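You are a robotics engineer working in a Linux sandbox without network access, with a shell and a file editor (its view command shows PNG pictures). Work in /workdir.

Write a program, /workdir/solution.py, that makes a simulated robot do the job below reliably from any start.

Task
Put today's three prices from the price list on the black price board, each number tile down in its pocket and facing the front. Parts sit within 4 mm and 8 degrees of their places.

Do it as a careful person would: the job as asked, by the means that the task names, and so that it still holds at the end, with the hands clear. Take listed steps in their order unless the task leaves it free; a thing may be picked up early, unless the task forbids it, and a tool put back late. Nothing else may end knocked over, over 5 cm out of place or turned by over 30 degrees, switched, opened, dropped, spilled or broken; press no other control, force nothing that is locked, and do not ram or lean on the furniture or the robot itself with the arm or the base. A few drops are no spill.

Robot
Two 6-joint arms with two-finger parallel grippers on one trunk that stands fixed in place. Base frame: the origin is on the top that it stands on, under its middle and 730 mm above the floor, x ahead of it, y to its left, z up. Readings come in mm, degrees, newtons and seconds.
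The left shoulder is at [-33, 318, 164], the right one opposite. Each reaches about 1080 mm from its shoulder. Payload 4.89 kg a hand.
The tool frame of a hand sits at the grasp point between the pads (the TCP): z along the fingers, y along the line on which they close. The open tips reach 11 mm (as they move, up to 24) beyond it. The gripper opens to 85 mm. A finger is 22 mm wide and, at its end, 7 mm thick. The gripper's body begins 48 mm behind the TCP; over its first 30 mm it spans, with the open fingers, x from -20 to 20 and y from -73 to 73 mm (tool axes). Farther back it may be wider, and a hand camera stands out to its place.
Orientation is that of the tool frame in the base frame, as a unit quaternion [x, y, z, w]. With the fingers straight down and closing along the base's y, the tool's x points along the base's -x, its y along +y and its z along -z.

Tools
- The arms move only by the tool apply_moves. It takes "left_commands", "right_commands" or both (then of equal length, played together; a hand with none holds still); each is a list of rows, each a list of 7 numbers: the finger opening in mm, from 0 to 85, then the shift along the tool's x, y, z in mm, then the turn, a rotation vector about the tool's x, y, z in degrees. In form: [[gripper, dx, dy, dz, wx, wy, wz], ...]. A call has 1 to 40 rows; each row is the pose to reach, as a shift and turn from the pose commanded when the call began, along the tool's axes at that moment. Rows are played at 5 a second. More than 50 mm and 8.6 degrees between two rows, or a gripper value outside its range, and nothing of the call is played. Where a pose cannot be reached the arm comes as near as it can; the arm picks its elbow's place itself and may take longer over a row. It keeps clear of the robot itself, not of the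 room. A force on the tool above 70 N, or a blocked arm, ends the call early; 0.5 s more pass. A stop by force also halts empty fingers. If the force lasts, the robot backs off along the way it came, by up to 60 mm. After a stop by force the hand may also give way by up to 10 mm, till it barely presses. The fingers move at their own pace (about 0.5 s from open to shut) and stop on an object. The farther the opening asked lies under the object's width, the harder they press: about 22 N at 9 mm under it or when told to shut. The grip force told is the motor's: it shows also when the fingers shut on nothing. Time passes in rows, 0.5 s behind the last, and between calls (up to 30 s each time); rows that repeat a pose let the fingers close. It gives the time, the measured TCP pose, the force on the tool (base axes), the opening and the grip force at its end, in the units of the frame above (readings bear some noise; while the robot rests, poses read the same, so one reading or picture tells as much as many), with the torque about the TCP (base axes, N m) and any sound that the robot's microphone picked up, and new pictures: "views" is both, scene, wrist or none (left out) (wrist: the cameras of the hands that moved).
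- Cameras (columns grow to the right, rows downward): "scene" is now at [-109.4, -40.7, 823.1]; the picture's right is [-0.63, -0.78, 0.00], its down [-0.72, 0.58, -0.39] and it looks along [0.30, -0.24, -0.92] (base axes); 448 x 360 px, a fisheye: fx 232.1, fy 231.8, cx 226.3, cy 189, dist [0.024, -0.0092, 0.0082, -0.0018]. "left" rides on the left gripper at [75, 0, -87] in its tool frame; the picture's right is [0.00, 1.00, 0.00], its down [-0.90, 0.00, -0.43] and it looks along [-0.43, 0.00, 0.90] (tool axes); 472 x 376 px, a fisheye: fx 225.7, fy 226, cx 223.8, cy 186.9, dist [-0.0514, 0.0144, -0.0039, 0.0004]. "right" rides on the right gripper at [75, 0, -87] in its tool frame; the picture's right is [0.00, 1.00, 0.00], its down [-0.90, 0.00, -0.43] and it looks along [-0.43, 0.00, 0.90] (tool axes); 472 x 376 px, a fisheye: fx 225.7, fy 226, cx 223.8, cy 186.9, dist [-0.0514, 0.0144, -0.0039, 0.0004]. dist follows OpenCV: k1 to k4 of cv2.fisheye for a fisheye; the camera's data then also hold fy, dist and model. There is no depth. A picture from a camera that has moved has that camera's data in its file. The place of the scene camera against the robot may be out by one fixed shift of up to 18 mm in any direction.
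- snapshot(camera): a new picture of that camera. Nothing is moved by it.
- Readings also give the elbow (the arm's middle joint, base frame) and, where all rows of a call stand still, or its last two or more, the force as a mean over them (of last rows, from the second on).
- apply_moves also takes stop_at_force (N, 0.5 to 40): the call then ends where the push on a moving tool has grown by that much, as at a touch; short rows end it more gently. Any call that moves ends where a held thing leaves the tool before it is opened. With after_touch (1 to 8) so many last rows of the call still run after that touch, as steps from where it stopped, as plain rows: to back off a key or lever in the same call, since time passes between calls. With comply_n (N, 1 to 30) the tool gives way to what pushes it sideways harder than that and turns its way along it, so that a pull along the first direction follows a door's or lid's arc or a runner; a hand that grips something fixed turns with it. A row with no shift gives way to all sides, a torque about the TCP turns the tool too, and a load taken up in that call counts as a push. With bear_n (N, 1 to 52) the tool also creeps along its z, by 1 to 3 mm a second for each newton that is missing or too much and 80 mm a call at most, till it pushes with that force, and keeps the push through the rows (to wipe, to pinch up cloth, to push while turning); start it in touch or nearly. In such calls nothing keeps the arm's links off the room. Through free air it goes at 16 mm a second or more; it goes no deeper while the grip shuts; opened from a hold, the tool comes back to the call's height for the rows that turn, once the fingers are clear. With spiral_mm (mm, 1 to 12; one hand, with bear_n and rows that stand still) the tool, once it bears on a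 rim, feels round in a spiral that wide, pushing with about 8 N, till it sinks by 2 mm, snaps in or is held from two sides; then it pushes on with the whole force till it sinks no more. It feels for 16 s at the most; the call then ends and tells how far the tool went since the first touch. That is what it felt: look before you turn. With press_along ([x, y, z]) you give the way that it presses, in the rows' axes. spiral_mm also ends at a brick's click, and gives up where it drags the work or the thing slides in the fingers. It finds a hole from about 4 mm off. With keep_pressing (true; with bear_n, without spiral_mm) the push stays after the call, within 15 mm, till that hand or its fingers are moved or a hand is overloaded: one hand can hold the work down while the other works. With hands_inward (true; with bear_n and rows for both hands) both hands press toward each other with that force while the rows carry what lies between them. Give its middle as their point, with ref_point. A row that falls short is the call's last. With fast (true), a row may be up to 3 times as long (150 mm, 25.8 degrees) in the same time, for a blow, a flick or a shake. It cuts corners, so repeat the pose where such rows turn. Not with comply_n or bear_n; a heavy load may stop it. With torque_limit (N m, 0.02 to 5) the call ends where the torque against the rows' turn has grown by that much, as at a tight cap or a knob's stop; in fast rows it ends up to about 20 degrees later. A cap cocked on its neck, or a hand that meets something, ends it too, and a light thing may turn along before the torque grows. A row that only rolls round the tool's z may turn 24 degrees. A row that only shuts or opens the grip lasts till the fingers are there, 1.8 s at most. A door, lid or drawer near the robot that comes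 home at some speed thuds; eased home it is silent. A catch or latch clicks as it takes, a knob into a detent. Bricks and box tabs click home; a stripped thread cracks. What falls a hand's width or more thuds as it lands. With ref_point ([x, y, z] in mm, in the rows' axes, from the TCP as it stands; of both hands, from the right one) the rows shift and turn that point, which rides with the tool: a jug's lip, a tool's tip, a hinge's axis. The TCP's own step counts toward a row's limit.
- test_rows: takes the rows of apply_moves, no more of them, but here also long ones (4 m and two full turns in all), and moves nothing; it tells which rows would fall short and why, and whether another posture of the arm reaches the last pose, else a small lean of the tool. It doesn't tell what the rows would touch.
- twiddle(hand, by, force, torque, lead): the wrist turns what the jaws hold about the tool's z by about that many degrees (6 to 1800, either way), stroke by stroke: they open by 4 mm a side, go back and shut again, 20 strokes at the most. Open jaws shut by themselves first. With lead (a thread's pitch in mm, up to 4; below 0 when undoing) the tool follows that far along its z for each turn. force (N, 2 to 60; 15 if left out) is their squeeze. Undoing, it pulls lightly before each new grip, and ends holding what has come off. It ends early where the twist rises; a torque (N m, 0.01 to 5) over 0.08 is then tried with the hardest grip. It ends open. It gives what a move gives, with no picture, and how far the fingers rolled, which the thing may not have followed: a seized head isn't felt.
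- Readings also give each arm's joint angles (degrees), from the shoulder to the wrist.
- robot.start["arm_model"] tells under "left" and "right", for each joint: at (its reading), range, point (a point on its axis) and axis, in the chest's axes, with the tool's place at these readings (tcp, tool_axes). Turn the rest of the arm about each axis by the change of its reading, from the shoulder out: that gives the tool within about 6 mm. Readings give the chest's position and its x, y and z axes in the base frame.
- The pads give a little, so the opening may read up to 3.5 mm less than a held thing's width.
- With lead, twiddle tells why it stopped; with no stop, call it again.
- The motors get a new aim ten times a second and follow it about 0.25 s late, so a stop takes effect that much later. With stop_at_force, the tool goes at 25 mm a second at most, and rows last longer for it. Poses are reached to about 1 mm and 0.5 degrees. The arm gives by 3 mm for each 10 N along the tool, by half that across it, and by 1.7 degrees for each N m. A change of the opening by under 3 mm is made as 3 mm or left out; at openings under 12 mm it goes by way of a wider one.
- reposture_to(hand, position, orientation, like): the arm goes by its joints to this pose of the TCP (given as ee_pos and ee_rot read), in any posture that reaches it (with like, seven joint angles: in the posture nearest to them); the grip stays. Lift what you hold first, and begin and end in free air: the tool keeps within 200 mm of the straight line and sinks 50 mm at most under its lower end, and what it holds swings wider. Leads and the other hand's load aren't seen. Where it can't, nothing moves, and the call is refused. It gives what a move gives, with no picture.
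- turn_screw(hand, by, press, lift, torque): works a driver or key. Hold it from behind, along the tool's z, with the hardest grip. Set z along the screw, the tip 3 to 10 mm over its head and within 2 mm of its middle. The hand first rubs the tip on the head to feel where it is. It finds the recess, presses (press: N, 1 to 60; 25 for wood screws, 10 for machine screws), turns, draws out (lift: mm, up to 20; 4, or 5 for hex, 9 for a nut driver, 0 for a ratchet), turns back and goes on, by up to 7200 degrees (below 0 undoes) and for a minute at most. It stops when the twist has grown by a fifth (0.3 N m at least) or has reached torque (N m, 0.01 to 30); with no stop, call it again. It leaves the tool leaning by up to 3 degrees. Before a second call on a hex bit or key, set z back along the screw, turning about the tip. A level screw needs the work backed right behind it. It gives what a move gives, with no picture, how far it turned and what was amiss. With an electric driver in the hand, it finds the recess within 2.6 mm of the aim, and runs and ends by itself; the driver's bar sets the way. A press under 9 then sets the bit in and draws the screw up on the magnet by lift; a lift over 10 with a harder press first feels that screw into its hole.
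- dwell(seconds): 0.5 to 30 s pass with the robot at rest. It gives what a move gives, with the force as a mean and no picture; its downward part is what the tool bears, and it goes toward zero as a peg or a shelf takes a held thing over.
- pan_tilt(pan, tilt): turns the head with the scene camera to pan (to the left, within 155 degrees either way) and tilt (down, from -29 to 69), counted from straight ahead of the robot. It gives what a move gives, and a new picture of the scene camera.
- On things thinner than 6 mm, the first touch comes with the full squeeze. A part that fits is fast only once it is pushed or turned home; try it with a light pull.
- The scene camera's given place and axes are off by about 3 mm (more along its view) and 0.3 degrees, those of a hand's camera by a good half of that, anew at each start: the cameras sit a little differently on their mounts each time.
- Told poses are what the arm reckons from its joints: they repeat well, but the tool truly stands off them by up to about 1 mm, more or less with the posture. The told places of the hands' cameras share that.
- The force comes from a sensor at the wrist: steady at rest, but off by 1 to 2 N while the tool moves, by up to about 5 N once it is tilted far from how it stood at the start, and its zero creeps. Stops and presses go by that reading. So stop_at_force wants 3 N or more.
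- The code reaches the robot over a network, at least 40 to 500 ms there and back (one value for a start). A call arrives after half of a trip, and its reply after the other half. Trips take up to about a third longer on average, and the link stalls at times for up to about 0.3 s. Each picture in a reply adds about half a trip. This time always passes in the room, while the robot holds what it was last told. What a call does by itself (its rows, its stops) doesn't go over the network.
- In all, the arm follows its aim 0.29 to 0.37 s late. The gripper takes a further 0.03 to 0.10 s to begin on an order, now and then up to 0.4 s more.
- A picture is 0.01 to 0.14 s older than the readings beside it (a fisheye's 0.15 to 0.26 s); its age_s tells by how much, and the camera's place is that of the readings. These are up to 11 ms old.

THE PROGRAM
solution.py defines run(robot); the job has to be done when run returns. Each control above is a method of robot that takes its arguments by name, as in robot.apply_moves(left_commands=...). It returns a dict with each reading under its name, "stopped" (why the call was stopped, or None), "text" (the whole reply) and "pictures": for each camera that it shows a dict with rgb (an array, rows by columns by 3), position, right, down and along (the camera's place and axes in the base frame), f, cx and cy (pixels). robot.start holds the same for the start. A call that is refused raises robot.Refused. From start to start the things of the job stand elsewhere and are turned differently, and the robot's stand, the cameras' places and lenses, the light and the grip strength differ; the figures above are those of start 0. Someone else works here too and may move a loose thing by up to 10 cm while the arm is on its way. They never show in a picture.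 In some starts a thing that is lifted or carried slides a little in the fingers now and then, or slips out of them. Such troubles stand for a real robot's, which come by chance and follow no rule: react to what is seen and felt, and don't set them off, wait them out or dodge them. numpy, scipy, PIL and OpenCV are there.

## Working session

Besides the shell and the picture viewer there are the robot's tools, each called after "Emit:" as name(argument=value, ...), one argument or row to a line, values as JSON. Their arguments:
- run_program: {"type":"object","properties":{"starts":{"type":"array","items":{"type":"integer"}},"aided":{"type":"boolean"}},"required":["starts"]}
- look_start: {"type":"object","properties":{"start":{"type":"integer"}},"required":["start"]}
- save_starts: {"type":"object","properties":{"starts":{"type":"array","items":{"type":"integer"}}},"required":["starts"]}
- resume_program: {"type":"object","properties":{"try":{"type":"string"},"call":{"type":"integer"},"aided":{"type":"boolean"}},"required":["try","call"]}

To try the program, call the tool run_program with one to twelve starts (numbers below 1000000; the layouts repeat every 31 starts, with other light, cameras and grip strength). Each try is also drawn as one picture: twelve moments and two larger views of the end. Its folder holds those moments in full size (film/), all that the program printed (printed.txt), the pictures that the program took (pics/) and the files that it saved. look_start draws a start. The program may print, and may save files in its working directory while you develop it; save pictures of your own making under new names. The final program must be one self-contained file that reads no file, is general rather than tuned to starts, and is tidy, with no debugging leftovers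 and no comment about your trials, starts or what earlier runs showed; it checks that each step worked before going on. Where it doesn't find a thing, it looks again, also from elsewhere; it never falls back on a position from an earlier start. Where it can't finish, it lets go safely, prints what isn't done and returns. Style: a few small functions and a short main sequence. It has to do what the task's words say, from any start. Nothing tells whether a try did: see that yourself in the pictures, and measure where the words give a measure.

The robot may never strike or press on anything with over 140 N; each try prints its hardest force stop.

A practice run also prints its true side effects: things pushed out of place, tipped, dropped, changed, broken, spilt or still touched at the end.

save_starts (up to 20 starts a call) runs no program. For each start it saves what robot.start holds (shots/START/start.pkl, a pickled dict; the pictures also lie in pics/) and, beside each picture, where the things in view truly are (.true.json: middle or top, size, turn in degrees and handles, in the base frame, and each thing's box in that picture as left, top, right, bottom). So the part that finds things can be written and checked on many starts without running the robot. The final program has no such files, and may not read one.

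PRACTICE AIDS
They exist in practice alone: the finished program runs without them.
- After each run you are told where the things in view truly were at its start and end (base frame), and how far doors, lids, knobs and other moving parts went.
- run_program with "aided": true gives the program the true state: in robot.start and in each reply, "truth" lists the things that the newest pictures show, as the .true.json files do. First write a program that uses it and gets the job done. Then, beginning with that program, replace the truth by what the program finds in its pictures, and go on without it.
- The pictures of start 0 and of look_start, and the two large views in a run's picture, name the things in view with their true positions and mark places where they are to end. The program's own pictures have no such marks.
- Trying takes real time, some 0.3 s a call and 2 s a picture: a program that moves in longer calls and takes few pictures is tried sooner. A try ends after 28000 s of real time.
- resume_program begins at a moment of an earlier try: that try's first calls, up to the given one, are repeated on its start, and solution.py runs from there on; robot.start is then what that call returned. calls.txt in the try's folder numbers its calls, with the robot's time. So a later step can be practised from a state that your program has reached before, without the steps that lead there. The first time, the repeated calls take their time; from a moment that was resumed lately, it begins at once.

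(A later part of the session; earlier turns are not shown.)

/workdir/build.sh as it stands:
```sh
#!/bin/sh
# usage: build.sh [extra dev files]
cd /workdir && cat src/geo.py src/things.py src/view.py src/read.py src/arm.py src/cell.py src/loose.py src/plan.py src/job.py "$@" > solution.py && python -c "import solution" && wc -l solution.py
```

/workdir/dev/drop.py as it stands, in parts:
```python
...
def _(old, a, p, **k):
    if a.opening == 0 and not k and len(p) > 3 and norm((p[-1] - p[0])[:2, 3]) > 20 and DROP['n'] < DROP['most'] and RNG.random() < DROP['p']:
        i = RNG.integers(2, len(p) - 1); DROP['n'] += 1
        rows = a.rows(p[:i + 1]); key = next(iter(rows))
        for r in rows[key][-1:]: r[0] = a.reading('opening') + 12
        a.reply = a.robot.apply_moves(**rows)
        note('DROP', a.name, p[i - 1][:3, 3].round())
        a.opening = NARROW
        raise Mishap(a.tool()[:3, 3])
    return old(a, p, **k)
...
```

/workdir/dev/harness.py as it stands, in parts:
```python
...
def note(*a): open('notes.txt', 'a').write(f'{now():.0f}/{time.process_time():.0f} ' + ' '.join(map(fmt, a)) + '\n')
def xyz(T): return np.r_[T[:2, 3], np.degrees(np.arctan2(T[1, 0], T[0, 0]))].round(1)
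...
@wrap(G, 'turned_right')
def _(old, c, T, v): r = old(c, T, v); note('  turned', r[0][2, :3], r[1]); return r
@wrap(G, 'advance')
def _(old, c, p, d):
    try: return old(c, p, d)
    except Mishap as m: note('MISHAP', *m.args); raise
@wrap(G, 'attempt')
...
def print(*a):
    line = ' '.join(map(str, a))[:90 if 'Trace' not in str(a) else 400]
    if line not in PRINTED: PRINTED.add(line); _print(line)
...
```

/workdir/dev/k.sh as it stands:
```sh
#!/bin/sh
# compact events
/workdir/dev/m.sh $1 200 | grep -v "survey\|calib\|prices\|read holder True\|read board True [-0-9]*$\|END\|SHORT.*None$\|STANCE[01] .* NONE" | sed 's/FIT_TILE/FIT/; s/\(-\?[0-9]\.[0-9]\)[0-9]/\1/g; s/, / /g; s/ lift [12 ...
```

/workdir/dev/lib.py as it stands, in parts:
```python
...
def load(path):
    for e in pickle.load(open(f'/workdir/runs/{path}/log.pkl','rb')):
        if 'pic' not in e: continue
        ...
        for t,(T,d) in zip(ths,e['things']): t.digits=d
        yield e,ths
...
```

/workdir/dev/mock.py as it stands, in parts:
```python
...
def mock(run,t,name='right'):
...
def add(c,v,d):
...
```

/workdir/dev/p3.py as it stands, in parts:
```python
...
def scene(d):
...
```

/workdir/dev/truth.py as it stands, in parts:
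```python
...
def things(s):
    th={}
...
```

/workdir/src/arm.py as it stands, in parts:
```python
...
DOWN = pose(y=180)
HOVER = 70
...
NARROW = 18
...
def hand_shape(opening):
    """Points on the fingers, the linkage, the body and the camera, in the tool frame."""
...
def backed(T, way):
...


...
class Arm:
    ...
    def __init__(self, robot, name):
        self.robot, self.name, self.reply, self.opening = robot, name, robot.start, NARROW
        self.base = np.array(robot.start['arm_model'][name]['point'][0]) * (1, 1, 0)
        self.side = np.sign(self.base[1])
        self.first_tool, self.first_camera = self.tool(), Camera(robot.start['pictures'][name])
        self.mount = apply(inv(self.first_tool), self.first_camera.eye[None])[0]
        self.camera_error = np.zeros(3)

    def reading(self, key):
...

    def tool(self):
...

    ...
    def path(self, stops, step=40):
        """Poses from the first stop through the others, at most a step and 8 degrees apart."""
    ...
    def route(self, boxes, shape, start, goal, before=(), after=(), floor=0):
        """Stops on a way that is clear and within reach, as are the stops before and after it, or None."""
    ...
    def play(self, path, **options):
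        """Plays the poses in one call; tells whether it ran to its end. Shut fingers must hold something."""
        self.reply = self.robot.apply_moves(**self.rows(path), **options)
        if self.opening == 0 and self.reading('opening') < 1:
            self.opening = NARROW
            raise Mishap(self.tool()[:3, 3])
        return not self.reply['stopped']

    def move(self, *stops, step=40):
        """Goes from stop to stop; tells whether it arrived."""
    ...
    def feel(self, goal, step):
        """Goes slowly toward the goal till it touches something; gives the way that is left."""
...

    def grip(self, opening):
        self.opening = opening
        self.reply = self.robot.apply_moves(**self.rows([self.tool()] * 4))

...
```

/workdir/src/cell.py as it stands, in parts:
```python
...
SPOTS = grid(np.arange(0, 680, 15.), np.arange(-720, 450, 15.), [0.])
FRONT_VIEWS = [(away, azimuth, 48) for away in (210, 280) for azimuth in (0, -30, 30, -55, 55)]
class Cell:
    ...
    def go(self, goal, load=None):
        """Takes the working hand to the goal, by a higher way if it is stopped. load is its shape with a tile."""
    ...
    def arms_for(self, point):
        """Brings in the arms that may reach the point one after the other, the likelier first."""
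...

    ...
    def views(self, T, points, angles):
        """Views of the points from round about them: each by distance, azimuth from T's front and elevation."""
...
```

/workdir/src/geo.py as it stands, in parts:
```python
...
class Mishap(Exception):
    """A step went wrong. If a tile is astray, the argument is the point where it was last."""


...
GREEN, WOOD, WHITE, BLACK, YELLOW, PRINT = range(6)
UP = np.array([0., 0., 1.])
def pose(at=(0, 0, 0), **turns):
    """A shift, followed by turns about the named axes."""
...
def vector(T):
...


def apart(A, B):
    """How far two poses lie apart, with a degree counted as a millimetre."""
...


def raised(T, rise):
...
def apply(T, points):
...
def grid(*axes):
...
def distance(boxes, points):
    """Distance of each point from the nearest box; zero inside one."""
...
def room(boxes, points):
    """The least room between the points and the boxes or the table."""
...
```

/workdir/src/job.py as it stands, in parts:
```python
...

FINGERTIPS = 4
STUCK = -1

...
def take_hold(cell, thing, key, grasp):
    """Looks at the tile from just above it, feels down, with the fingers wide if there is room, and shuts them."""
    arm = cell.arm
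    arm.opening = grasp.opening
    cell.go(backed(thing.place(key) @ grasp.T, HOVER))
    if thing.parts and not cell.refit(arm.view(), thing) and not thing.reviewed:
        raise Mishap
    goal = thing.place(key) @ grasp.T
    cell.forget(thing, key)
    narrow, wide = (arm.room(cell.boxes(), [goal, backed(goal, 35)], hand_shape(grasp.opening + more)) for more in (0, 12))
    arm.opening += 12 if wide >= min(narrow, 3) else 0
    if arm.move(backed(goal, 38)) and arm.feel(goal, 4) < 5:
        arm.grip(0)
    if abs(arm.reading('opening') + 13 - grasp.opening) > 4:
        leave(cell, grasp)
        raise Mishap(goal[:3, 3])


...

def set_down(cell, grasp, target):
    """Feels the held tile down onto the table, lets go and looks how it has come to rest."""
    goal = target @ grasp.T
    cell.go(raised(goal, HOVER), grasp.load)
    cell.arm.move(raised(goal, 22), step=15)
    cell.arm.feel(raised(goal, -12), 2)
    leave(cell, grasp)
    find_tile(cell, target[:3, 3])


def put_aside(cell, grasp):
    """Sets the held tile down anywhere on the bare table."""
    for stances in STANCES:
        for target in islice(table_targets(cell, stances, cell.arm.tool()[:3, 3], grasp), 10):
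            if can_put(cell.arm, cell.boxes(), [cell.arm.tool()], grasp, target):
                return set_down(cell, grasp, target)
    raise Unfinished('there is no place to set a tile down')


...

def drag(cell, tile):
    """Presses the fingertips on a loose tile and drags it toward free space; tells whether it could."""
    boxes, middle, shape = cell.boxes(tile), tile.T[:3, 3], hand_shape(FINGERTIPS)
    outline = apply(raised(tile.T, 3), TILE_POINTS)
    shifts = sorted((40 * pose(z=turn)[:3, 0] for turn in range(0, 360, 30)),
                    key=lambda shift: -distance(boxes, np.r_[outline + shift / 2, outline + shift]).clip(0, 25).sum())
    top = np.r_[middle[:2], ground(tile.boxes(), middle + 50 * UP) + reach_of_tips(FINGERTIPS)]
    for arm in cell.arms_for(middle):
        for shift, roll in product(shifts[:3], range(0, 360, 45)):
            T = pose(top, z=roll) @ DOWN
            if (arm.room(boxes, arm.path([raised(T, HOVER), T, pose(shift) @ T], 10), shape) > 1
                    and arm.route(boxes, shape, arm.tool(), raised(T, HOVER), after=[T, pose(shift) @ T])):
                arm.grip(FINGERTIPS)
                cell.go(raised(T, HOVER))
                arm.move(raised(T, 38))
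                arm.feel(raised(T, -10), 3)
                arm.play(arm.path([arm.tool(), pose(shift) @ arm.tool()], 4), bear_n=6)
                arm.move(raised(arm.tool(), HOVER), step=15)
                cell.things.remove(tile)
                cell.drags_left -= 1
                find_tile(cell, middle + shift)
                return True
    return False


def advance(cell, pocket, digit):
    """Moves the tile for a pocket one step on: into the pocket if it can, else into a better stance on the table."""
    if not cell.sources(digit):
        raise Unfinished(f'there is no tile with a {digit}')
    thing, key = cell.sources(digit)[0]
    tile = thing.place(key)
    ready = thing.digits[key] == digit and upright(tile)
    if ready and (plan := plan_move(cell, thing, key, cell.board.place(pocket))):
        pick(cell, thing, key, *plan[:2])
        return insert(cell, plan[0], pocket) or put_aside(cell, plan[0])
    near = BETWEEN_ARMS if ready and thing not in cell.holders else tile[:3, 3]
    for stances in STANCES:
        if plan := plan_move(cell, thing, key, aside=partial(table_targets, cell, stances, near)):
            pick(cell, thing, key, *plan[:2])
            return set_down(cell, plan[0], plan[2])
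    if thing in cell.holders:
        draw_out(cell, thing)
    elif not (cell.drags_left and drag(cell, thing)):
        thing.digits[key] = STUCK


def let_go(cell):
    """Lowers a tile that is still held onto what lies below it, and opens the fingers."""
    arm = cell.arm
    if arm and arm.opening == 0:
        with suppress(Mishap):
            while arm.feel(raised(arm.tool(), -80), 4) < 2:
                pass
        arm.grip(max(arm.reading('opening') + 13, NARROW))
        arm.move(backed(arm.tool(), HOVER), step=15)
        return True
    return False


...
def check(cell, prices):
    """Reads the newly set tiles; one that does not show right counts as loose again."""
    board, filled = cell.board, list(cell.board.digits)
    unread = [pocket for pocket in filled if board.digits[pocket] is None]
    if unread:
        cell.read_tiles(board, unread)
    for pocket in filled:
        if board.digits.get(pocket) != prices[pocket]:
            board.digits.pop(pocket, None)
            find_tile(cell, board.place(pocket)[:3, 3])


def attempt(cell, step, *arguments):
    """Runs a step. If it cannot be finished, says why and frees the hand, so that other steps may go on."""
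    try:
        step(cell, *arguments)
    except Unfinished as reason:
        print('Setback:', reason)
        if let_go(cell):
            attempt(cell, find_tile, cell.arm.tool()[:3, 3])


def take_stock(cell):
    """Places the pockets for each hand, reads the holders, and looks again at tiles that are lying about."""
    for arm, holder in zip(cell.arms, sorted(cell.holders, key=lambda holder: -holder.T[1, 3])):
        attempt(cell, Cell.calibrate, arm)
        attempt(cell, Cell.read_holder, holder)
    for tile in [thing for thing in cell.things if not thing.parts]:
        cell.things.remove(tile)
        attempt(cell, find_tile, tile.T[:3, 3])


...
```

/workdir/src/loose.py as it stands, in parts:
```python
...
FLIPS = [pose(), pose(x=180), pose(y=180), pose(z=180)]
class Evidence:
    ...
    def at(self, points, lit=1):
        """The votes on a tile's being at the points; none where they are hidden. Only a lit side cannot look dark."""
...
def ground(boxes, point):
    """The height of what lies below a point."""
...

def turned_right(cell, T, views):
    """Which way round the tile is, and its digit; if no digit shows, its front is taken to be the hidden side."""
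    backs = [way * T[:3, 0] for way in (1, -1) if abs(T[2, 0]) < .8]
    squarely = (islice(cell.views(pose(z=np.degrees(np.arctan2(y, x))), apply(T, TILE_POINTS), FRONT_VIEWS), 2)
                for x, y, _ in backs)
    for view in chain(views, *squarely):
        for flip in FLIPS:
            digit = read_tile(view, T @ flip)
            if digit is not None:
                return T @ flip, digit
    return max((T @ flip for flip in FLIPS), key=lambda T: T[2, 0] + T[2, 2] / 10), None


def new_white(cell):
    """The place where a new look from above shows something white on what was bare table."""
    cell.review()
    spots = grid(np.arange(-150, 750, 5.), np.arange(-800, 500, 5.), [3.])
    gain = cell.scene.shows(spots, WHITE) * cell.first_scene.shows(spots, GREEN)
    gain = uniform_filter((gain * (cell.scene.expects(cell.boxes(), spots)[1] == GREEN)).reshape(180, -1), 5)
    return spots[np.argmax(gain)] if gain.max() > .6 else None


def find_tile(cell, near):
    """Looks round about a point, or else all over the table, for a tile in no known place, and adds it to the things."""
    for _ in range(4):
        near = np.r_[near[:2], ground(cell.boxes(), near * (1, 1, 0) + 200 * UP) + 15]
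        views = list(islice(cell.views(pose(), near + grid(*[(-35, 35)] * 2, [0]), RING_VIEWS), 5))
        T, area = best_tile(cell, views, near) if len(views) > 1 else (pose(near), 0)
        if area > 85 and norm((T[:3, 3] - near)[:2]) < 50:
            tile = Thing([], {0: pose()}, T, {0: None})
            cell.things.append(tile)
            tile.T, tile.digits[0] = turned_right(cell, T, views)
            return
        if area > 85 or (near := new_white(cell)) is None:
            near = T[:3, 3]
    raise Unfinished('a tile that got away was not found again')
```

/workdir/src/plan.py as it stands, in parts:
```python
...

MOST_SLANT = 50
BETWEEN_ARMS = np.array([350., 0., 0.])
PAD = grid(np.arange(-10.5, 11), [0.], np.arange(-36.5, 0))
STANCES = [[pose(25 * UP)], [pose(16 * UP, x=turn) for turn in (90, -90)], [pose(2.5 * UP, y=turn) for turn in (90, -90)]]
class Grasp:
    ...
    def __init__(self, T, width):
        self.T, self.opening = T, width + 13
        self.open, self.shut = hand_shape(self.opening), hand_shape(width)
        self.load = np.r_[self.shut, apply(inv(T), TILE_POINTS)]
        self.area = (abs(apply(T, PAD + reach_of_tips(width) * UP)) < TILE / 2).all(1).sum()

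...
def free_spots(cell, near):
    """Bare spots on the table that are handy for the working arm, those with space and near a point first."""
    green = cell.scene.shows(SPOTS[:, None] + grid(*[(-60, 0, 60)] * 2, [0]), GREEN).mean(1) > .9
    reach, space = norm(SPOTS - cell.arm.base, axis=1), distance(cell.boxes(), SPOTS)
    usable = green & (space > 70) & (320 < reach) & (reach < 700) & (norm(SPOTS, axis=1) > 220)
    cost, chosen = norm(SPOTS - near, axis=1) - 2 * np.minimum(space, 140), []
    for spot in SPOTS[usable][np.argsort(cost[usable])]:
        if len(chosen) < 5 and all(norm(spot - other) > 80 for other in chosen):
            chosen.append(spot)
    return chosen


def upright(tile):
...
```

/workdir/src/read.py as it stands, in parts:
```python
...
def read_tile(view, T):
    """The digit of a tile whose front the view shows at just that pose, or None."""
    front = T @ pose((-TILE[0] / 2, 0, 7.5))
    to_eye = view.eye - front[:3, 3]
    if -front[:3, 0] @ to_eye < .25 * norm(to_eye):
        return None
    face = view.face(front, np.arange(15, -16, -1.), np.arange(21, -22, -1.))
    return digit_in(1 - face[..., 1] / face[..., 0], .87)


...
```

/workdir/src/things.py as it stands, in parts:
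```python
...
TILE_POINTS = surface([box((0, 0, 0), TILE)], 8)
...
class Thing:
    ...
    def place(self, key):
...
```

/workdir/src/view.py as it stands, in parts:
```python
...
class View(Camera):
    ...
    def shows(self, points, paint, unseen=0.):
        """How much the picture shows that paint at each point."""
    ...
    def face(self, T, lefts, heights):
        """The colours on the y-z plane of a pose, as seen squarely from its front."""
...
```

```bash
cd /workdir; export OMP_NUM_THREADS=1 OPENBLAS_NUM_THREADS=1; python - <<'E'
s=open('src/read.py').read()
a=s.index("    to_eye = view.eye - front[:3, 3]"); b=s.index("    face = view.face(front")
s=s[:a]+'''    along, across, _ = (front[:3, 3] - view.eye) @ front[:3, :3] / norm(front[:3, 3] - view.eye)
    if along < .31 or abs(across) > .75:
        return None
'''+s[b:]
s=s.replace('"""The digit of a tile whose front the view shows at just that pose, or None."""','"""The digit of a tile whose front the view shows at just that pose, and not too slantwise, or None."""')
open('src/read.py','w').write(s)

s=open('src/loose.py').read()
a=s.index("def turned_right("); b=s.index("def new_white(")
s=s[:a]+'''def turned_right(cell, T, views, left_at, digit):
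    """Which way round the tile is, and its digit: as it was left, as the views show, or else face down and unread."""
    options = [T @ flip for flip in FLIPS]
    as_left = [option for option in options if apart(option, left_at) < 20]
    if as_left and digit is not None:
        return as_left[0], digit
    backs = [way * T[:3, 0] for way in (1, -1) if abs(T[2, 0]) < .8]
    squarely = (islice(cell.views(pose(z=np.degrees(np.arctan2(y, x))), apply(T, TILE_POINTS), FRONT_VIEWS), 2)
                for x, y, _ in backs)
    for view in chain(views, *squarely):
        for option in options:
            if (digit := read_tile(view, option)) is not None:
                return option, digit
    return max(as_left or options, key=lambda option: option[2, 0] + option[2, 2] / 10), None


'''+s[b:]
s=s.replace('''def find_tile(cell, near):
    """Looks round about a point, or else all over the table, for a tile in no known place, and adds it to the things."""
''','''def find_tile(cell, left_at, digit=None):
    """Looks for a tile round about the pose where it was last, or else all over the table, and adds it to the things."""
    near = left_at[:3, 3]
''').replace("turned_right(cell, T, views)\n","turned_right(cell, T, views, left_at, digit)\n")
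open('src/loose.py','w').write(s)

s=open('src/geo.py').read()
s=s.replace("the argument is the point where it was last.","the argument is a pose near which it was last.")
open('src/geo.py','w').write(s)
s=open('src/arm.py').read()
s=s.replace("raise Mishap(self.tool()[:3, 3])","raise Mishap(self.tool())")
open('src/arm.py','w').write(s)

s=open('src/job.py').read()
s=s.replace("raise Mishap(goal[:3, 3])","raise Mishap(goal)")
s=s.replace("def set_down(cell, grasp, target):","def set_down(cell, grasp, target, digit):").replace("find_tile(cell, target[:3, 3])","find_tile(cell, target, digit)")
s=s.replace("def put_aside(cell, grasp):","def put_aside(cell, grasp, digit):").replace("set_down(cell, grasp, target)\n","set_down(cell, grasp, target, digit)\n")
s=s.replace("put_aside(cell, plan[0])","put_aside(cell, plan[0], digit)")
s=s.replace("""    tile = thing.place(key)
    ready = thing.digits[key] == digit and upright(tile)""","""    tile, shown = thing.place(key), thing.digits[key]
    ready = shown == digit and upright(tile)""").replace("set_down(cell, plan[0], plan[2])","set_down(cell, plan[0], plan[2], shown)")
s=s.replace("find_tile(cell, board.place(pocket)[:3, 3])","find_tile(cell, board.place(pocket))")
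s=s.replace("attempt(cell, find_tile, cell.arm.tool()[:3, 3])","attempt(cell, find_tile, cell.arm.tool())")
s=s.replace("attempt(cell, find_tile, tile.T[:3, 3])","attempt(cell, find_tile, tile.T)")
a=s.index("def drag("); b=s.index("def advance(")
s=s[:a]+'''def drag(cell, tile):
    """Presses the fingertips on a loose tile and drags it toward free space; tells whether it could."""
    plan = plan_drag(cell, tile)
    if plan:
        arm, (touch, shift) = cell.arm, plan
        arm.grip(FINGERTIPS)
        cell.go(backed(touch, HOVER))
        arm.move(backed(touch, 38))
        arm.feel(backed(touch, -8), 3)
        arm.play(arm.path([arm.tool(), shift @ arm.tool()], 4), bear_n=6, press_along=(-arm.tool()[2, :3]).tolist())
        cell.things.remove(tile)
        cell.drags_left -= 1
        cell.go(backed(arm.tool(), HOVER))
        find_tile(cell, shift @ tile.T)
    return bool(plan)


'''+s[b:]
s=s.replace("        cell.go(backed(arm.tool(), HOVER))\n        find_tile(cell, shift","        arm.move(backed(arm.tool(), HOVER), step=15)\n        find_tile(cell, shift")
s=s.replace("FINGERTIPS = 4\n","")
open('src/job.py','w').write(s)

s=open('src/plan.py').read()
s=s.replace("MOST_SLANT = 50\n","MOST_SLANT = 50\nFINGERTIPS = 4\n")
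s+='''

def plan_drag(cell, tile):
    """A tool pose with the fingertips on a loose tile, and a shift that takes the tile toward free space, or None."""
    boxes, middle, shape = cell.boxes(tile), tile.T[:3, 3], hand_shape(FINGERTIPS)
    outline, top = apply(raised(tile.T, 3), TILE_POINTS), np.r_[middle[:2], ground(tile.boxes(), middle + 50 * UP)]
    shifts = sorted((40 * pose(z=turn)[:3, 0] for turn in range(0, 360, 30)),
                    key=lambda shift: -distance(boxes, np.r_[outline + shift / 2, outline + shift]).clip(0, 25).sum())
    for arm in cell.arms_for(middle):
        for lean, shift, heading, roll in product((0, 20, 40), shifts[:3], range(0, 360, 45), range(0, 360, 90)):
            turn = pose(z=heading, y=lean) @ pose(z=roll) @ DOWN
            points = apply(turn, shape)
            start = pose(top - points[points[:, 2] < points[:, 2].min() + 1].mean(0)) @ turn
            end = pose(shift) @ start
            if (arm.room(boxes, [backed(T, way) for T in (start, end) for way in (0, 35, HOVER)], shape) > 1
                    and arm.route(boxes, shape, arm.tool(), backed(start, HOVER), after=[start, end])):
                return start, pose(shift)
    return None
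'''
open('src/plan.py','w').write(s)
s=open('dev/harness.py').read()
s=s.replace("def _(old, c, T, v): r = old(c, T, v);","def _(old, c, T, *v): r = old(c, T, *v);").replace("note('MISHAP', *m.args)","note('MISHAP', *[T[:3, 3].round() for T in m.args])")
open('dev/harness.py','w').write(s)
s=open('dev/drop.py').read()
s=s.replace("raise Mishap(a.tool()[:3, 3])","raise Mishap(a.tool())")
open('dev/drop.py','w').write(s)
E
./build.sh dev/harness.py dev/drop.py; cat > dev/w10.py <<'E'
exec(open('/workdir/dev/mock.py').read())
def ring(run,t): return [x for x in load(run) if x[0]['tag']=='ring' and abs(x[0]['t']-t)<2]
c=mock('021_start181',452); T=ring('021_start181',452)[-1][0]['T']; t=add(c,vector(T),5); t0=time.time()
r=plan_drag(c,t); print(r and (c.arm.name,r[0].round(2),r[1][:3,3].round()),time.time()-t0)
E
python dev/w10.py; for s in 172 180; do dev/k.sh 021_start$s 150; done
```

```text
1295 solution.py
None 1.067866563796997

192 FIT 24 5 [280 -491 33] [278 -506 32] [0 0 1] 399  TRUE {('seven' 279 -506 32 -99 0)}  turned [0 0 1] 7
210 7 tile pocket right t42 NONE
210 7 tile STANCE0 right t3 w 5.0 slant 0 [450 0 25]
262 FIT 29 5 [450 0 15] [449 0 25] [0 0 1] 520  TRUE {('seven' 450 0 25 45 0)}  turned [-0 0 1] 7
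262 7 tile pocket right t15 w 5.0 slant 15 [236 -308 33]
293 DROP right [435 -26 209]
336 FIT 35 5 [430 -36 15] [457 -36 2] [1 0 0] 1426  TRUE {('seven' 459 -36 3 59 90)}  turned [1 -0 -0] None
353 None tile STANCE1 left t4 w 50.0 slant 45 [600 75 16]
415 FIT 40 5 [600 75 15] [601 75 16] [0 1 0] 765  TRUE {('seven' 601 75 16 90 90)}  turned [0 -1 -0] None
451 None tile STANCE1 right t4 w 5.0 slant 30 [480 135 16]
500 FIT 45 5 [480 135 15] [479 134 16] [0 1 0] 577  TRUE {('seven' 481 134 16 90 90)}  turned [0 -1 0] 7
500 7 tile STANCE0 right t3 w 5.0 slant 45 [480 30 25]
524 DROP right [481 63 110]
560 FIT 51 5 [480 58 15] [478 28 16] [0 1 0] 654  TRUE {('seven' 479 28 16 -92 90)}  turned [0 -1 -0] 7
560 7 tile STANCE0 left t5 w 5.0 slant 45 [600 75 25]
626 FIT 56 5 [600 75 15] [601 75 25] [0 0 1] 360  TRUE {('seven' 601 75 25 180 0)}  turned [-0 -0 1] 7
652 7 tile pocket left t36 w 5.0 slant 0 [236 -308 33]
783 None holder STANCE0 right t27 w 32.0 slant 15 [450 -525 25]
829 FIT 64 5 [450 -525 15] [450 -524 25] [0 0 1] 544  TRUE {('nine' 451 -525 25 -135 0)}  turned [0 -0 1] 9
829 9 tile pocket right t3 w 5.0 slant 0 [286 -268 69]


127 DROP right [281 -343 126]
170 FIT 21 5 [271 -331 35] [285 -340 73] [0.1 0.8 0.4] 258  TRUE {('seven' 287 -342 70 -90 60)}  turned [-0.1 -0.8 0.4] 7
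170 7 tile STANCE0 right t3 w 5.0 slant 18 [195 -720 25]
220 FIT 26 5 [195 -720 15] [196 -717 25] [0 0 1] 632  TRUE {('seven' 195 -719 25 -90 0)}  turned [0 0 1] 7
220 7 tile pocket right t13 w 5.0 slant 15 [237 -306 33]
363 FIT 34 5 [383 -496 33] [385 -506 33] [0 0 1] 535  TRUE {('five' 385 -509 32 -83 0)}  turned [0 -0 1] 5
363 5 tile pocket right t31 w 5.0 slant 30 [237 -346 33]
430 FIT 40 5 [383 -494 33] [358 -496 20] [1 0 0] 1306  TRUE {('five' 357 -498 21 -138 90)}  turned [1 0 -0] None
430 None tile STANCE2 right t4 w 50.0 slant 30 [525 -660 2]
494 FIT 46 5 [371 -484 33] [347 -510 20] [1 0 0] 1309  TRUE {('five' 381 -462 32 -101 0) ('six' 362 -550 32 -101 9) ('five' 347 -512 21 -165 90)}  tur
494 None tile STANCE2 right t92 NONE
527   SHORT right [387.2 -510 116.7 0.5 180 -0] [387.5 -509.9 77 0.5 179.9 0] 4.0 stopped in row 3 (right hand): the held thing left the tool; the com
544 FIT 51 5 [387 -510 33] [379 -506 20] [1 0 0] 1243  TRUE {('six' 365 -552 32 -101 0) ('five' 381 -462 32 -101 0) ('five' 377 -509 21 -171 90)}  tur
544 DRAG [347 -510 20] True
544 None tile STANCE2 right t14 NONE
586 FIT 56 5 [419 -506 15] [412 -509 2] [1 0 0] 1369  TRUE {('five' 411 -511 3 170 90) ('six' 365 -552 32 -101 0) ('five' 381 -462 32 -101 0)}  turned
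586 DRAG [379 -506 20] True
586 None tile STANCE1 right t4 w 50.0 slant 45 [540 -615 16]
638 FIT 61 5 [540 -615 15] [540 -614 16] [0 1 0] 613  TRUE {('six' 365 -552 32 -101 0) ('five' 381 -462 32 -101 0) ('five' 539 -616 16 45 90)}  turned
638 5 tile STANCE1 right t4 w 5.0 slant 0 [480 -555 16]
689 FIT 66 5 [480 -555 15] [480 -553 16] [0 1 0] 731  TRUE {('six' 365 -552 32 -101 0) ('five' 381 -462 32 -101 0) ('five' 479 -555 16 -45 90)}  turne
689 5 tile STANCE0 right t3 w 5.0 slant 45 [585 -480 25]
732 FIT 71 3 [585 -480 15] [586 -478 25] [0 0 1] 411  TRUE {('five' 479 -555 16 -45 90) ('six' 365 -552 32 -101 0) ('five' 381 -462 32 -101 0) ('five'
732 5 tile pocket right t19 w 5.0 slant 30 [237 -346 33]
775 None holder STANCE0 right t8 w 5.0 slant 15 [240 -690 25]
820 FIT 75 5 [240 -690 15] [240 -691 25] [0 0 1] 635  TRUE {('nine' 239 -692 25 -90 0)}  turned [0 0 1] 9
820 9 tile pocket right t3 w 5.0 slant 0 [287 -267 69]
912 FIT 82 5 [255 111 33] [292 114 20] [1 0 0] 1312  TRUE {('one' 292 114 21 -42 90)}  turned [-1 -0 -0] 1
940 1 tile STANCE2 left t4 w 50.0 slant 0 [375 255 2]
955 DROP left [375 255 91]
978 FIT 88 5 [375 254 15] [362 234 2] [1 0 0] 1464  TRUE {('one' 361 233 3 6 90)}  turned [-1 -0 0] 1
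978 1 tile STANCE0 left t3 w 32.0 slant 45 [390 405 25]
1026 FIT 94 5 [360 248 15] [405 285 2] [1 0 0] 1393  TRUE {('one' 404 285 3 7 90)}
1046 FIT 99 5 [405 285 15] [405 285 2] [1 0 0] 1448  TRUE {('one' 404 285 3 7 90)}  turned [-1 -0 -0] 1
1046 1 tile STANCE0 left t3 w 32.0 slant 45 [390 420 25]
1095 FIT 104 5 [390 420 15] [390 421 25] [0 0 1] 611  TRUE {('one' 390 420 25 90 0)}  turned [0 0 1] 1
1095 1 tile pocket left t3 w 5.0 slant 0 [287 -227 69]
```

```bash
cd /workdir; export OMP_NUM_THREADS=1 OPENBLAS_NUM_THREADS=1; awk -F/ '$1>=430 && $1<=470' runs/021_start180/notes.txt | grep -v "TRUE\|turned" | cut -c1-150; cat >> dev/w10.py <<'E'
boxes, middle, shape = c.boxes(t), t.T[:3, 3], hand_shape(FINGERTIPS)
outline, top = apply(raised(t.T, 3), TILE_POINTS), np.r_[middle[:2], ground(t.boxes(), middle + 50 * UP)]
shifts = sorted((40 * pose(z=turn)[:3, 0] for turn in range(0, 360, 30)),key=lambda shift: -distance(boxes, np.r_[outline + shift / 2, outline + shift]).clip(0, 25).sum())
print(np.round(shifts[:3])[:,:2].tolist(), top, [xyz(x.T).tolist() for x in c.things[:4]]); res=[]
for off,lean,heading,roll in product(((0,0,0),(10,-15,0),(0,-18,0)),(0,15,30,45),range(0,360,30),range(0,360,30)):
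    turn = pose(z=heading, y=lean) @ pose(z=roll) @ DOWN; points = apply(turn, shape)
    start = pose(top+off - points[points[:, 2] < points[:, 2].min() + 1].mean(0)) @ turn
    res.append((round(float(c.arms[1].room(boxes,[backed(start,w) for w in (0,35,70)],shape)),1),off,lean,heading,roll,(start[:3,2]).round(1).tolist()))
res.sort(reverse=True); print(sum(r[0]>1 for r in res)); [print(r) for r in res[:3]]; [print(r) for r in [r for r in res if r[1]==(0,0,0)][:3]]
E
python dev/w10.py
```

```text
430/61 FIT_TILE 40 5 [383.0, -494.0, 33.0] [358.0, -496.0, 20.0] [1.0, 0.0, 0.0] 1306
430/62 plan None tile STANCE0 right tests 0 NONE
430/62 plan None tile STANCE1 right tests 0 NONE
430/62 plan None tile STANCE2 right tests 4 w 50.0 slant 30 area 15 lift 1 to [525.0, -660.0, 2.0]
449/62   feel [0.59, -0.12, -0.1] 62.8 None
456/62 MISHAP [370.81, -483.78, 42.0]
466/67 REVIEW [[236.9, -346.5, -0.1], [238.8, 68.5, -22.7], [319.0, -491.7, -8.8], [482.0, -122.5, -1.2]]
None 1.0947661399841309
[[20.0, -35.0], [35.0, -20.0], [-0.0, -40.0]] [ 392.71928949 -278.03872929    5.00000005] [[238.4, -298.4, 0.1], [207.8, 68.6, -8.0], [361.5, -433.7, -9.5], [468.5, -61.3, 9.0]]
27
(5.0, (10, -15, 0), 30, 300, 240, [-0.3, 0.4, -0.9])
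(5.0, (10, -15, 0), 30, 300, 60, [-0.2, 0.4, -0.9])
(4.5, (10, -15, 0), 15, 330, 30, [-0.2, 0.1, -1.0])
(0.0, (0, 0, 0), 45, 330, 330, [-0.6, 0.4, -0.7])
(0.0, (0, 0, 0), 45, 330, 300, [-0.6, 0.4, -0.7])
(0.0, (0, 0, 0), 45, 330, 270, [-0.6, 0.4, -0.7])
```

```bash
cd /workdir; export OMP_NUM_THREADS=1 OPENBLAS_NUM_THREADS=1; python - <<'E'
s=open('src/arm.py').read()
s=s.replace("""        self.robot, self.name, self.reply, self.opening = robot, name, robot.start, NARROW
""","""        self.robot, self.name, self.reply = robot, name, robot.start
        self.opening, self.holding = NARROW, False
""")
s=s.replace('''tells whether it ran to its end. Shut fingers must hold something."""''','''tells whether it ran to its end. What is held must stay in the fingers."""''')
s=s.replace("""        if self.opening == 0 and self.reading('opening') < 1:
            self.opening = NARROW
""","""        if self.holding and self.reading('opening') < self.opening + 2:
            self.opening, self.holding = max(self.opening, NARROW), False
""")
s=s.replace("""    def grip(self, opening):
        self.opening = opening
""","""    def grip(self, opening, holding=False):
        self.opening, self.holding = opening, holding
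""")
open('src/arm.py','w').write(s)
s=open('src/plan.py').read()
s=s.replace("self.T, self.opening = T, width + 13","self.T, self.width, self.opening = T, width, width + 13")
a=s.index("    boxes, middle, shape = cell.boxes(tile)"); 
s=s[:a]+'''    boxes, middle, shape = cell.boxes(tile), tile.T[:3, 3], hand_shape(FINGERTIPS)
    outline = apply(raised(tile.T, 3), TILE_POINTS)
    shifts = sorted((40 * pose(z=turn)[:3, 0] for turn in range(0, 360, 30)),
                    key=lambda shift: -distance(boxes, np.r_[outline + shift / 2, outline + shift]).clip(0, 25).sum())
    aims = [(middle + ahead * shift, shift) for ahead in (0, .35) for shift in shifts[:4]]
    aims = [(np.r_[at[:2], top], shift) for at, shift in aims if (top := ground(tile.boxes(), at + 50 * UP)) > 1]
    for arm in cell.arms_for(middle):
        for lean, (top, shift), heading, roll in product((0, 15, 30), aims, *[range(0, 360, 30)] * 2):
            turn = pose(z=heading, y=lean) @ pose(z=roll) @ DOWN
            points = apply(turn, shape)
            start = pose(top - points[points[:, 2] < points[:, 2].min() + 1].mean(0)) @ turn
            end = pose(shift) @ start
            if (arm.room(boxes, [backed(T, way) for T in (start, end) for way in (0, 35, HOVER)], shape) > 1
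                    and arm.route(boxes, shape, arm.tool(), backed(start, HOVER), after=[start, end])):
                return start, pose(shift)
    return None
'''
s=s.replace("for lean, (top, shift), heading, roll in product((0, 15, 30), aims, *[range(0, 360, 30)] * 2):","for (heading, lean), (top, shift), roll in product(LEANS, aims, range(0, 360, 30)):")
s=s.replace("FINGERTIPS = 4\n","FINGERTIPS = 4\nLEANS = [(0, 0)] + [(heading, lean) for lean in (15, 30) for heading in range(0, 360, 45)]\n")
open('src/plan.py','w').write(s)
s=open('src/job.py').read()
s=s.replace("""        arm.grip(0)
    if abs(arm.reading('opening') + 13 - grasp.opening) > 4:""","""        arm.grip(max(grasp.width - 10, 0), holding=True)
    if abs(arm.reading('opening') - grasp.width) > 4:""")
s=s.replace("if arm and arm.opening == 0:","if arm and arm.holding:")
open('src/job.py','w').write(s)
s=open('dev/drop.py').read()
s=s.replace("a.opening == 0 and","a.holding and").replace("a.opening = NARROW","a.opening = max(a.opening, NARROW); a.holding = False")
open('dev/drop.py','w').write(s)
E
./build.sh dev/harness.py dev/drop.py; python dev/w10.py | head -4 | cut -c1-100; for s in 185 175; do dev/k.sh 021_start$s 135; done
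```

```text
1299 solution.py
('right', array([[-9.7000e-01,  0.0000e+00, -2.6000e-01,  3.9530e+02],
       [ 0.0000e+00,  1.0000e+00,  0.0000e+00, -2.9016e+02],
       [ 2.6000e-01,  0.0000e+00, -9.7000e-01,  3.1030e+01],
       [ 0.0000e+00,  0.0000e+00,  0.0000e+00,  1.0000e+00]]), array([ 20., -35.,   0.])) 0.29509329

122 7 holder pocket right t35 NONE
122 7 holder STANCE0 right t7 w 5.0 slant 15 [435 -630 25]
193 FIT 19 5 [435 -630 15] [435 -630 25] [0 0 1] 696  TRUE {('seven' 435 -630 25 -45 0)}  turned [0 -0 1] 7
193 7 tile pocket right t13 w 5.0 slant 15 [237 -308 33]
296 5 holder pocket right t40 NONE
296 5 holder STANCE0 right t3 w 5.0 slant 0 [435 -630 25]
369 FIT 26 5 [435 -630 15] [436 -629 25] [0 0 1] 700  TRUE {('five' 435 -629 25 -45 0)}  turned [-0 -0 1] 5
369 5 tile pocket right t27 w 5.0 slant 30 [237 -348 33]
451 FIT 32 5 [427 -621 15] [464 -658 16] [0 1 0] 723  TRUE {('five' 464 -658 16 137 90)}
477 FIT 37 5 [464 -658 15] [464 -658 16] [0 1 0] 730  TRUE {('five' 464 -658 16 137 90)}  turned [-0 1 0] 5
477 5 tile STANCE0 right t3 w 5.0 slant 45 [585 -630 25]
551 FIT 43 5 [467 -660 15] [464 -657 16] [0 1 0] 748  TRUE {('five' 463 -658 16 5 90)}  turned [-0 1 -0] 5
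551 5 tile STANCE0 right t3 w 5.0 slant 45 [585 -630 25]
583 DROP right [524 -641 100]
631 FIT 49 5 [533 -637 15] [518 -659 2] [1 0 0] 1456  TRUE {('five' 517 -659 3 76 90)}  turned [1 -0 -0] None
631 None tile STANCE1 right t7 w 50.0 slant 45 [360 -720 16]
662 DROP right [360 -700 99]
710 FIT 55 5 [360 -699 15] [354 -717 16] [0 1 0] 662  TRUE {('five' 354 -718 16 1 90)}  turned [0 1 0] 5
710 5 tile STANCE0 right t9 w 5.0 slant 45 [525 -720 25]
778 FIT 60 5 [525 -720 15] [526 -719 25] [0 0 1] 709  TRUE {('five' 525 -719 25 -45 0)}  turned [-0 0 1] 5
778 5 tile pocket right t21 w 5.0 slant 30 [237 -348 33]
861 FIT 66 5 [518 -710 15] [544 -690 2] [1 0 0] 1417  TRUE {('five' 544 -690 3 -27 90)}  turned [-1 -0 0] 5
861 5 tile STANCE1 right t4 w 50.0 slant 45 [465 -615 16]
926 FIT 71 5 [465 -615 15] [465 -615 16] [0 1 0] 621  TRUE {('five' 465 -615 16 45 90)}  turned [0 1 0] 5
926 5 tile STANCE0 right t3 w 5.0 slant 45 [465 -720 25]
989 FIT 76 5 [465 -720 15] [466 -720 25] [0 0 1] 703  TRUE {('five' 465 -720 25 -45 0)}  turned [-0 -0 1] 5
989 5 tile pocket right t35 w 5.0 slant 30 [237 -348 33]
1097 9 holder pocket left t54 NONE
1117 9 holder STANCE0 right t36 w 5.0 slant 45 [195 -720 25]
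1183 FIT 82 5 [195 -720 15] [196 -721 25] [0 0 1] 646  TRUE {('nine' 195 -722 25 -90 0)}  turned [0 -0 1] 9
1183 9 tile pocket right t3 w 5.0 slant 0 [288 -268 69]
1253 FIT 88 5 [196 -721 15] [222 -742 2] [1 0 0] 1433  TRUE {('nine' 221 -742 3 -115 90)}  turned [-1 -0 -0] 9
1253 9 tile STANCE0 right t13 w 32.0 slant 45 [285 -660 25]
1321 FIT 93 5 [285 -660 15] [286 -659 25] [0 0 1] 700  TRUE {('nine' 285 -660 25 135 0)}  turned [0 0 1] 9
1321 9 tile pocket right t3 w 5.0 slant 0 [288 -268 69]


146 7 holder pocket right t39 NONE
146 7 holder STANCE0 right t14 w 5.0 slant 15 [180 -720 25]
222 FIT 22 5 [180 -720 15] [179 -721 25] [0 0 1] 636  TRUE {('seven' 179 -721 25 90 0)}  turned [0 0 1] 7
222 7 tile pocket right t9 w 5.0 slant 15 [237 -309 33]
250 DROP right [293 -373 124]
302 FIT 28 5 [292 -373 71] [276 -401 16] [0 1 0] 489  TRUE {('seven' 277 -400 16 35 90)}  turned [-0 1 0] 7
345 7 tile STANCE1 right t83 w 5.0 slant 15 [345 -720 16]
425 FIT 33 5 [345 -720 15] [345 -721 16] [0 1 0] 670  TRUE {('seven' 345 -721 16 90 90)}  turned [0 1 -0] 7
425 7 tile STANCE0 right t5 w 5.0 slant 45 [480 -720 25]
494 FIT 38 5 [480 -720 15] [479 -720 25] [0 0 1] 692  TRUE {('seven' 480 -720 25 -45 0)}  turned [0 -0 1] 7
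494 7 tile pocket right t15 w 5.0 slant 15 [237 -309 33]
568 DROP right [292 -406 127]
624 FIT 45 5 [289 -389 15] [291 -401 25] [0 0 1] 531  TRUE {('eight' 291 -401 25 -95 0)}  turned [0 -0 1] 8
661 8 tile pocket right t3 w 5.0 slant 0 [237 -269 33]
754 None holder STANCE0 right t41 w 32.0 slant 30 [180 -720 25]
815 FIT 52 5 [180 -720 15] [180 -721 25] [0 0 1] 620  TRUE {('nine' 180 -721 25 -179 0)}  turned [-0 -0 1] 9
815 9 tile pocket right t3 w 5.0 slant 0 [287 -269 69]
```

```bash
cd /workdir; python - <<'E'
s=open('src/plan.py').read()
a=s.index("    green = cell.scene.shows(SPOTS[:, None]"); b=s.index("    for spot in SPOTS[usable]")
s=s[:a]+'''    bare, open_round = (cell.scene.shows(SPOTS[:, None] + grid(*[(-way, 0, way)] * 2, [0]), GREEN).mean(1)
                        for way in (60, 130))
    reach, space = norm(SPOTS - cell.arm.base, axis=1), distance(cell.boxes(), SPOTS)
    usable = (bare > .9) & (space > 70) & (320 < reach) & (reach < 700) & (norm(SPOTS, axis=1) > 220)
    cost, chosen = norm(SPOTS - near, axis=1) - 2 * np.minimum(space, 140) - 250 * open_round, []
'''+s[b:]
open('src/plan.py','w').write(s)
E
./build.sh dev/harness.py dev/drop.py
```

```text
1300 solution.py
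```

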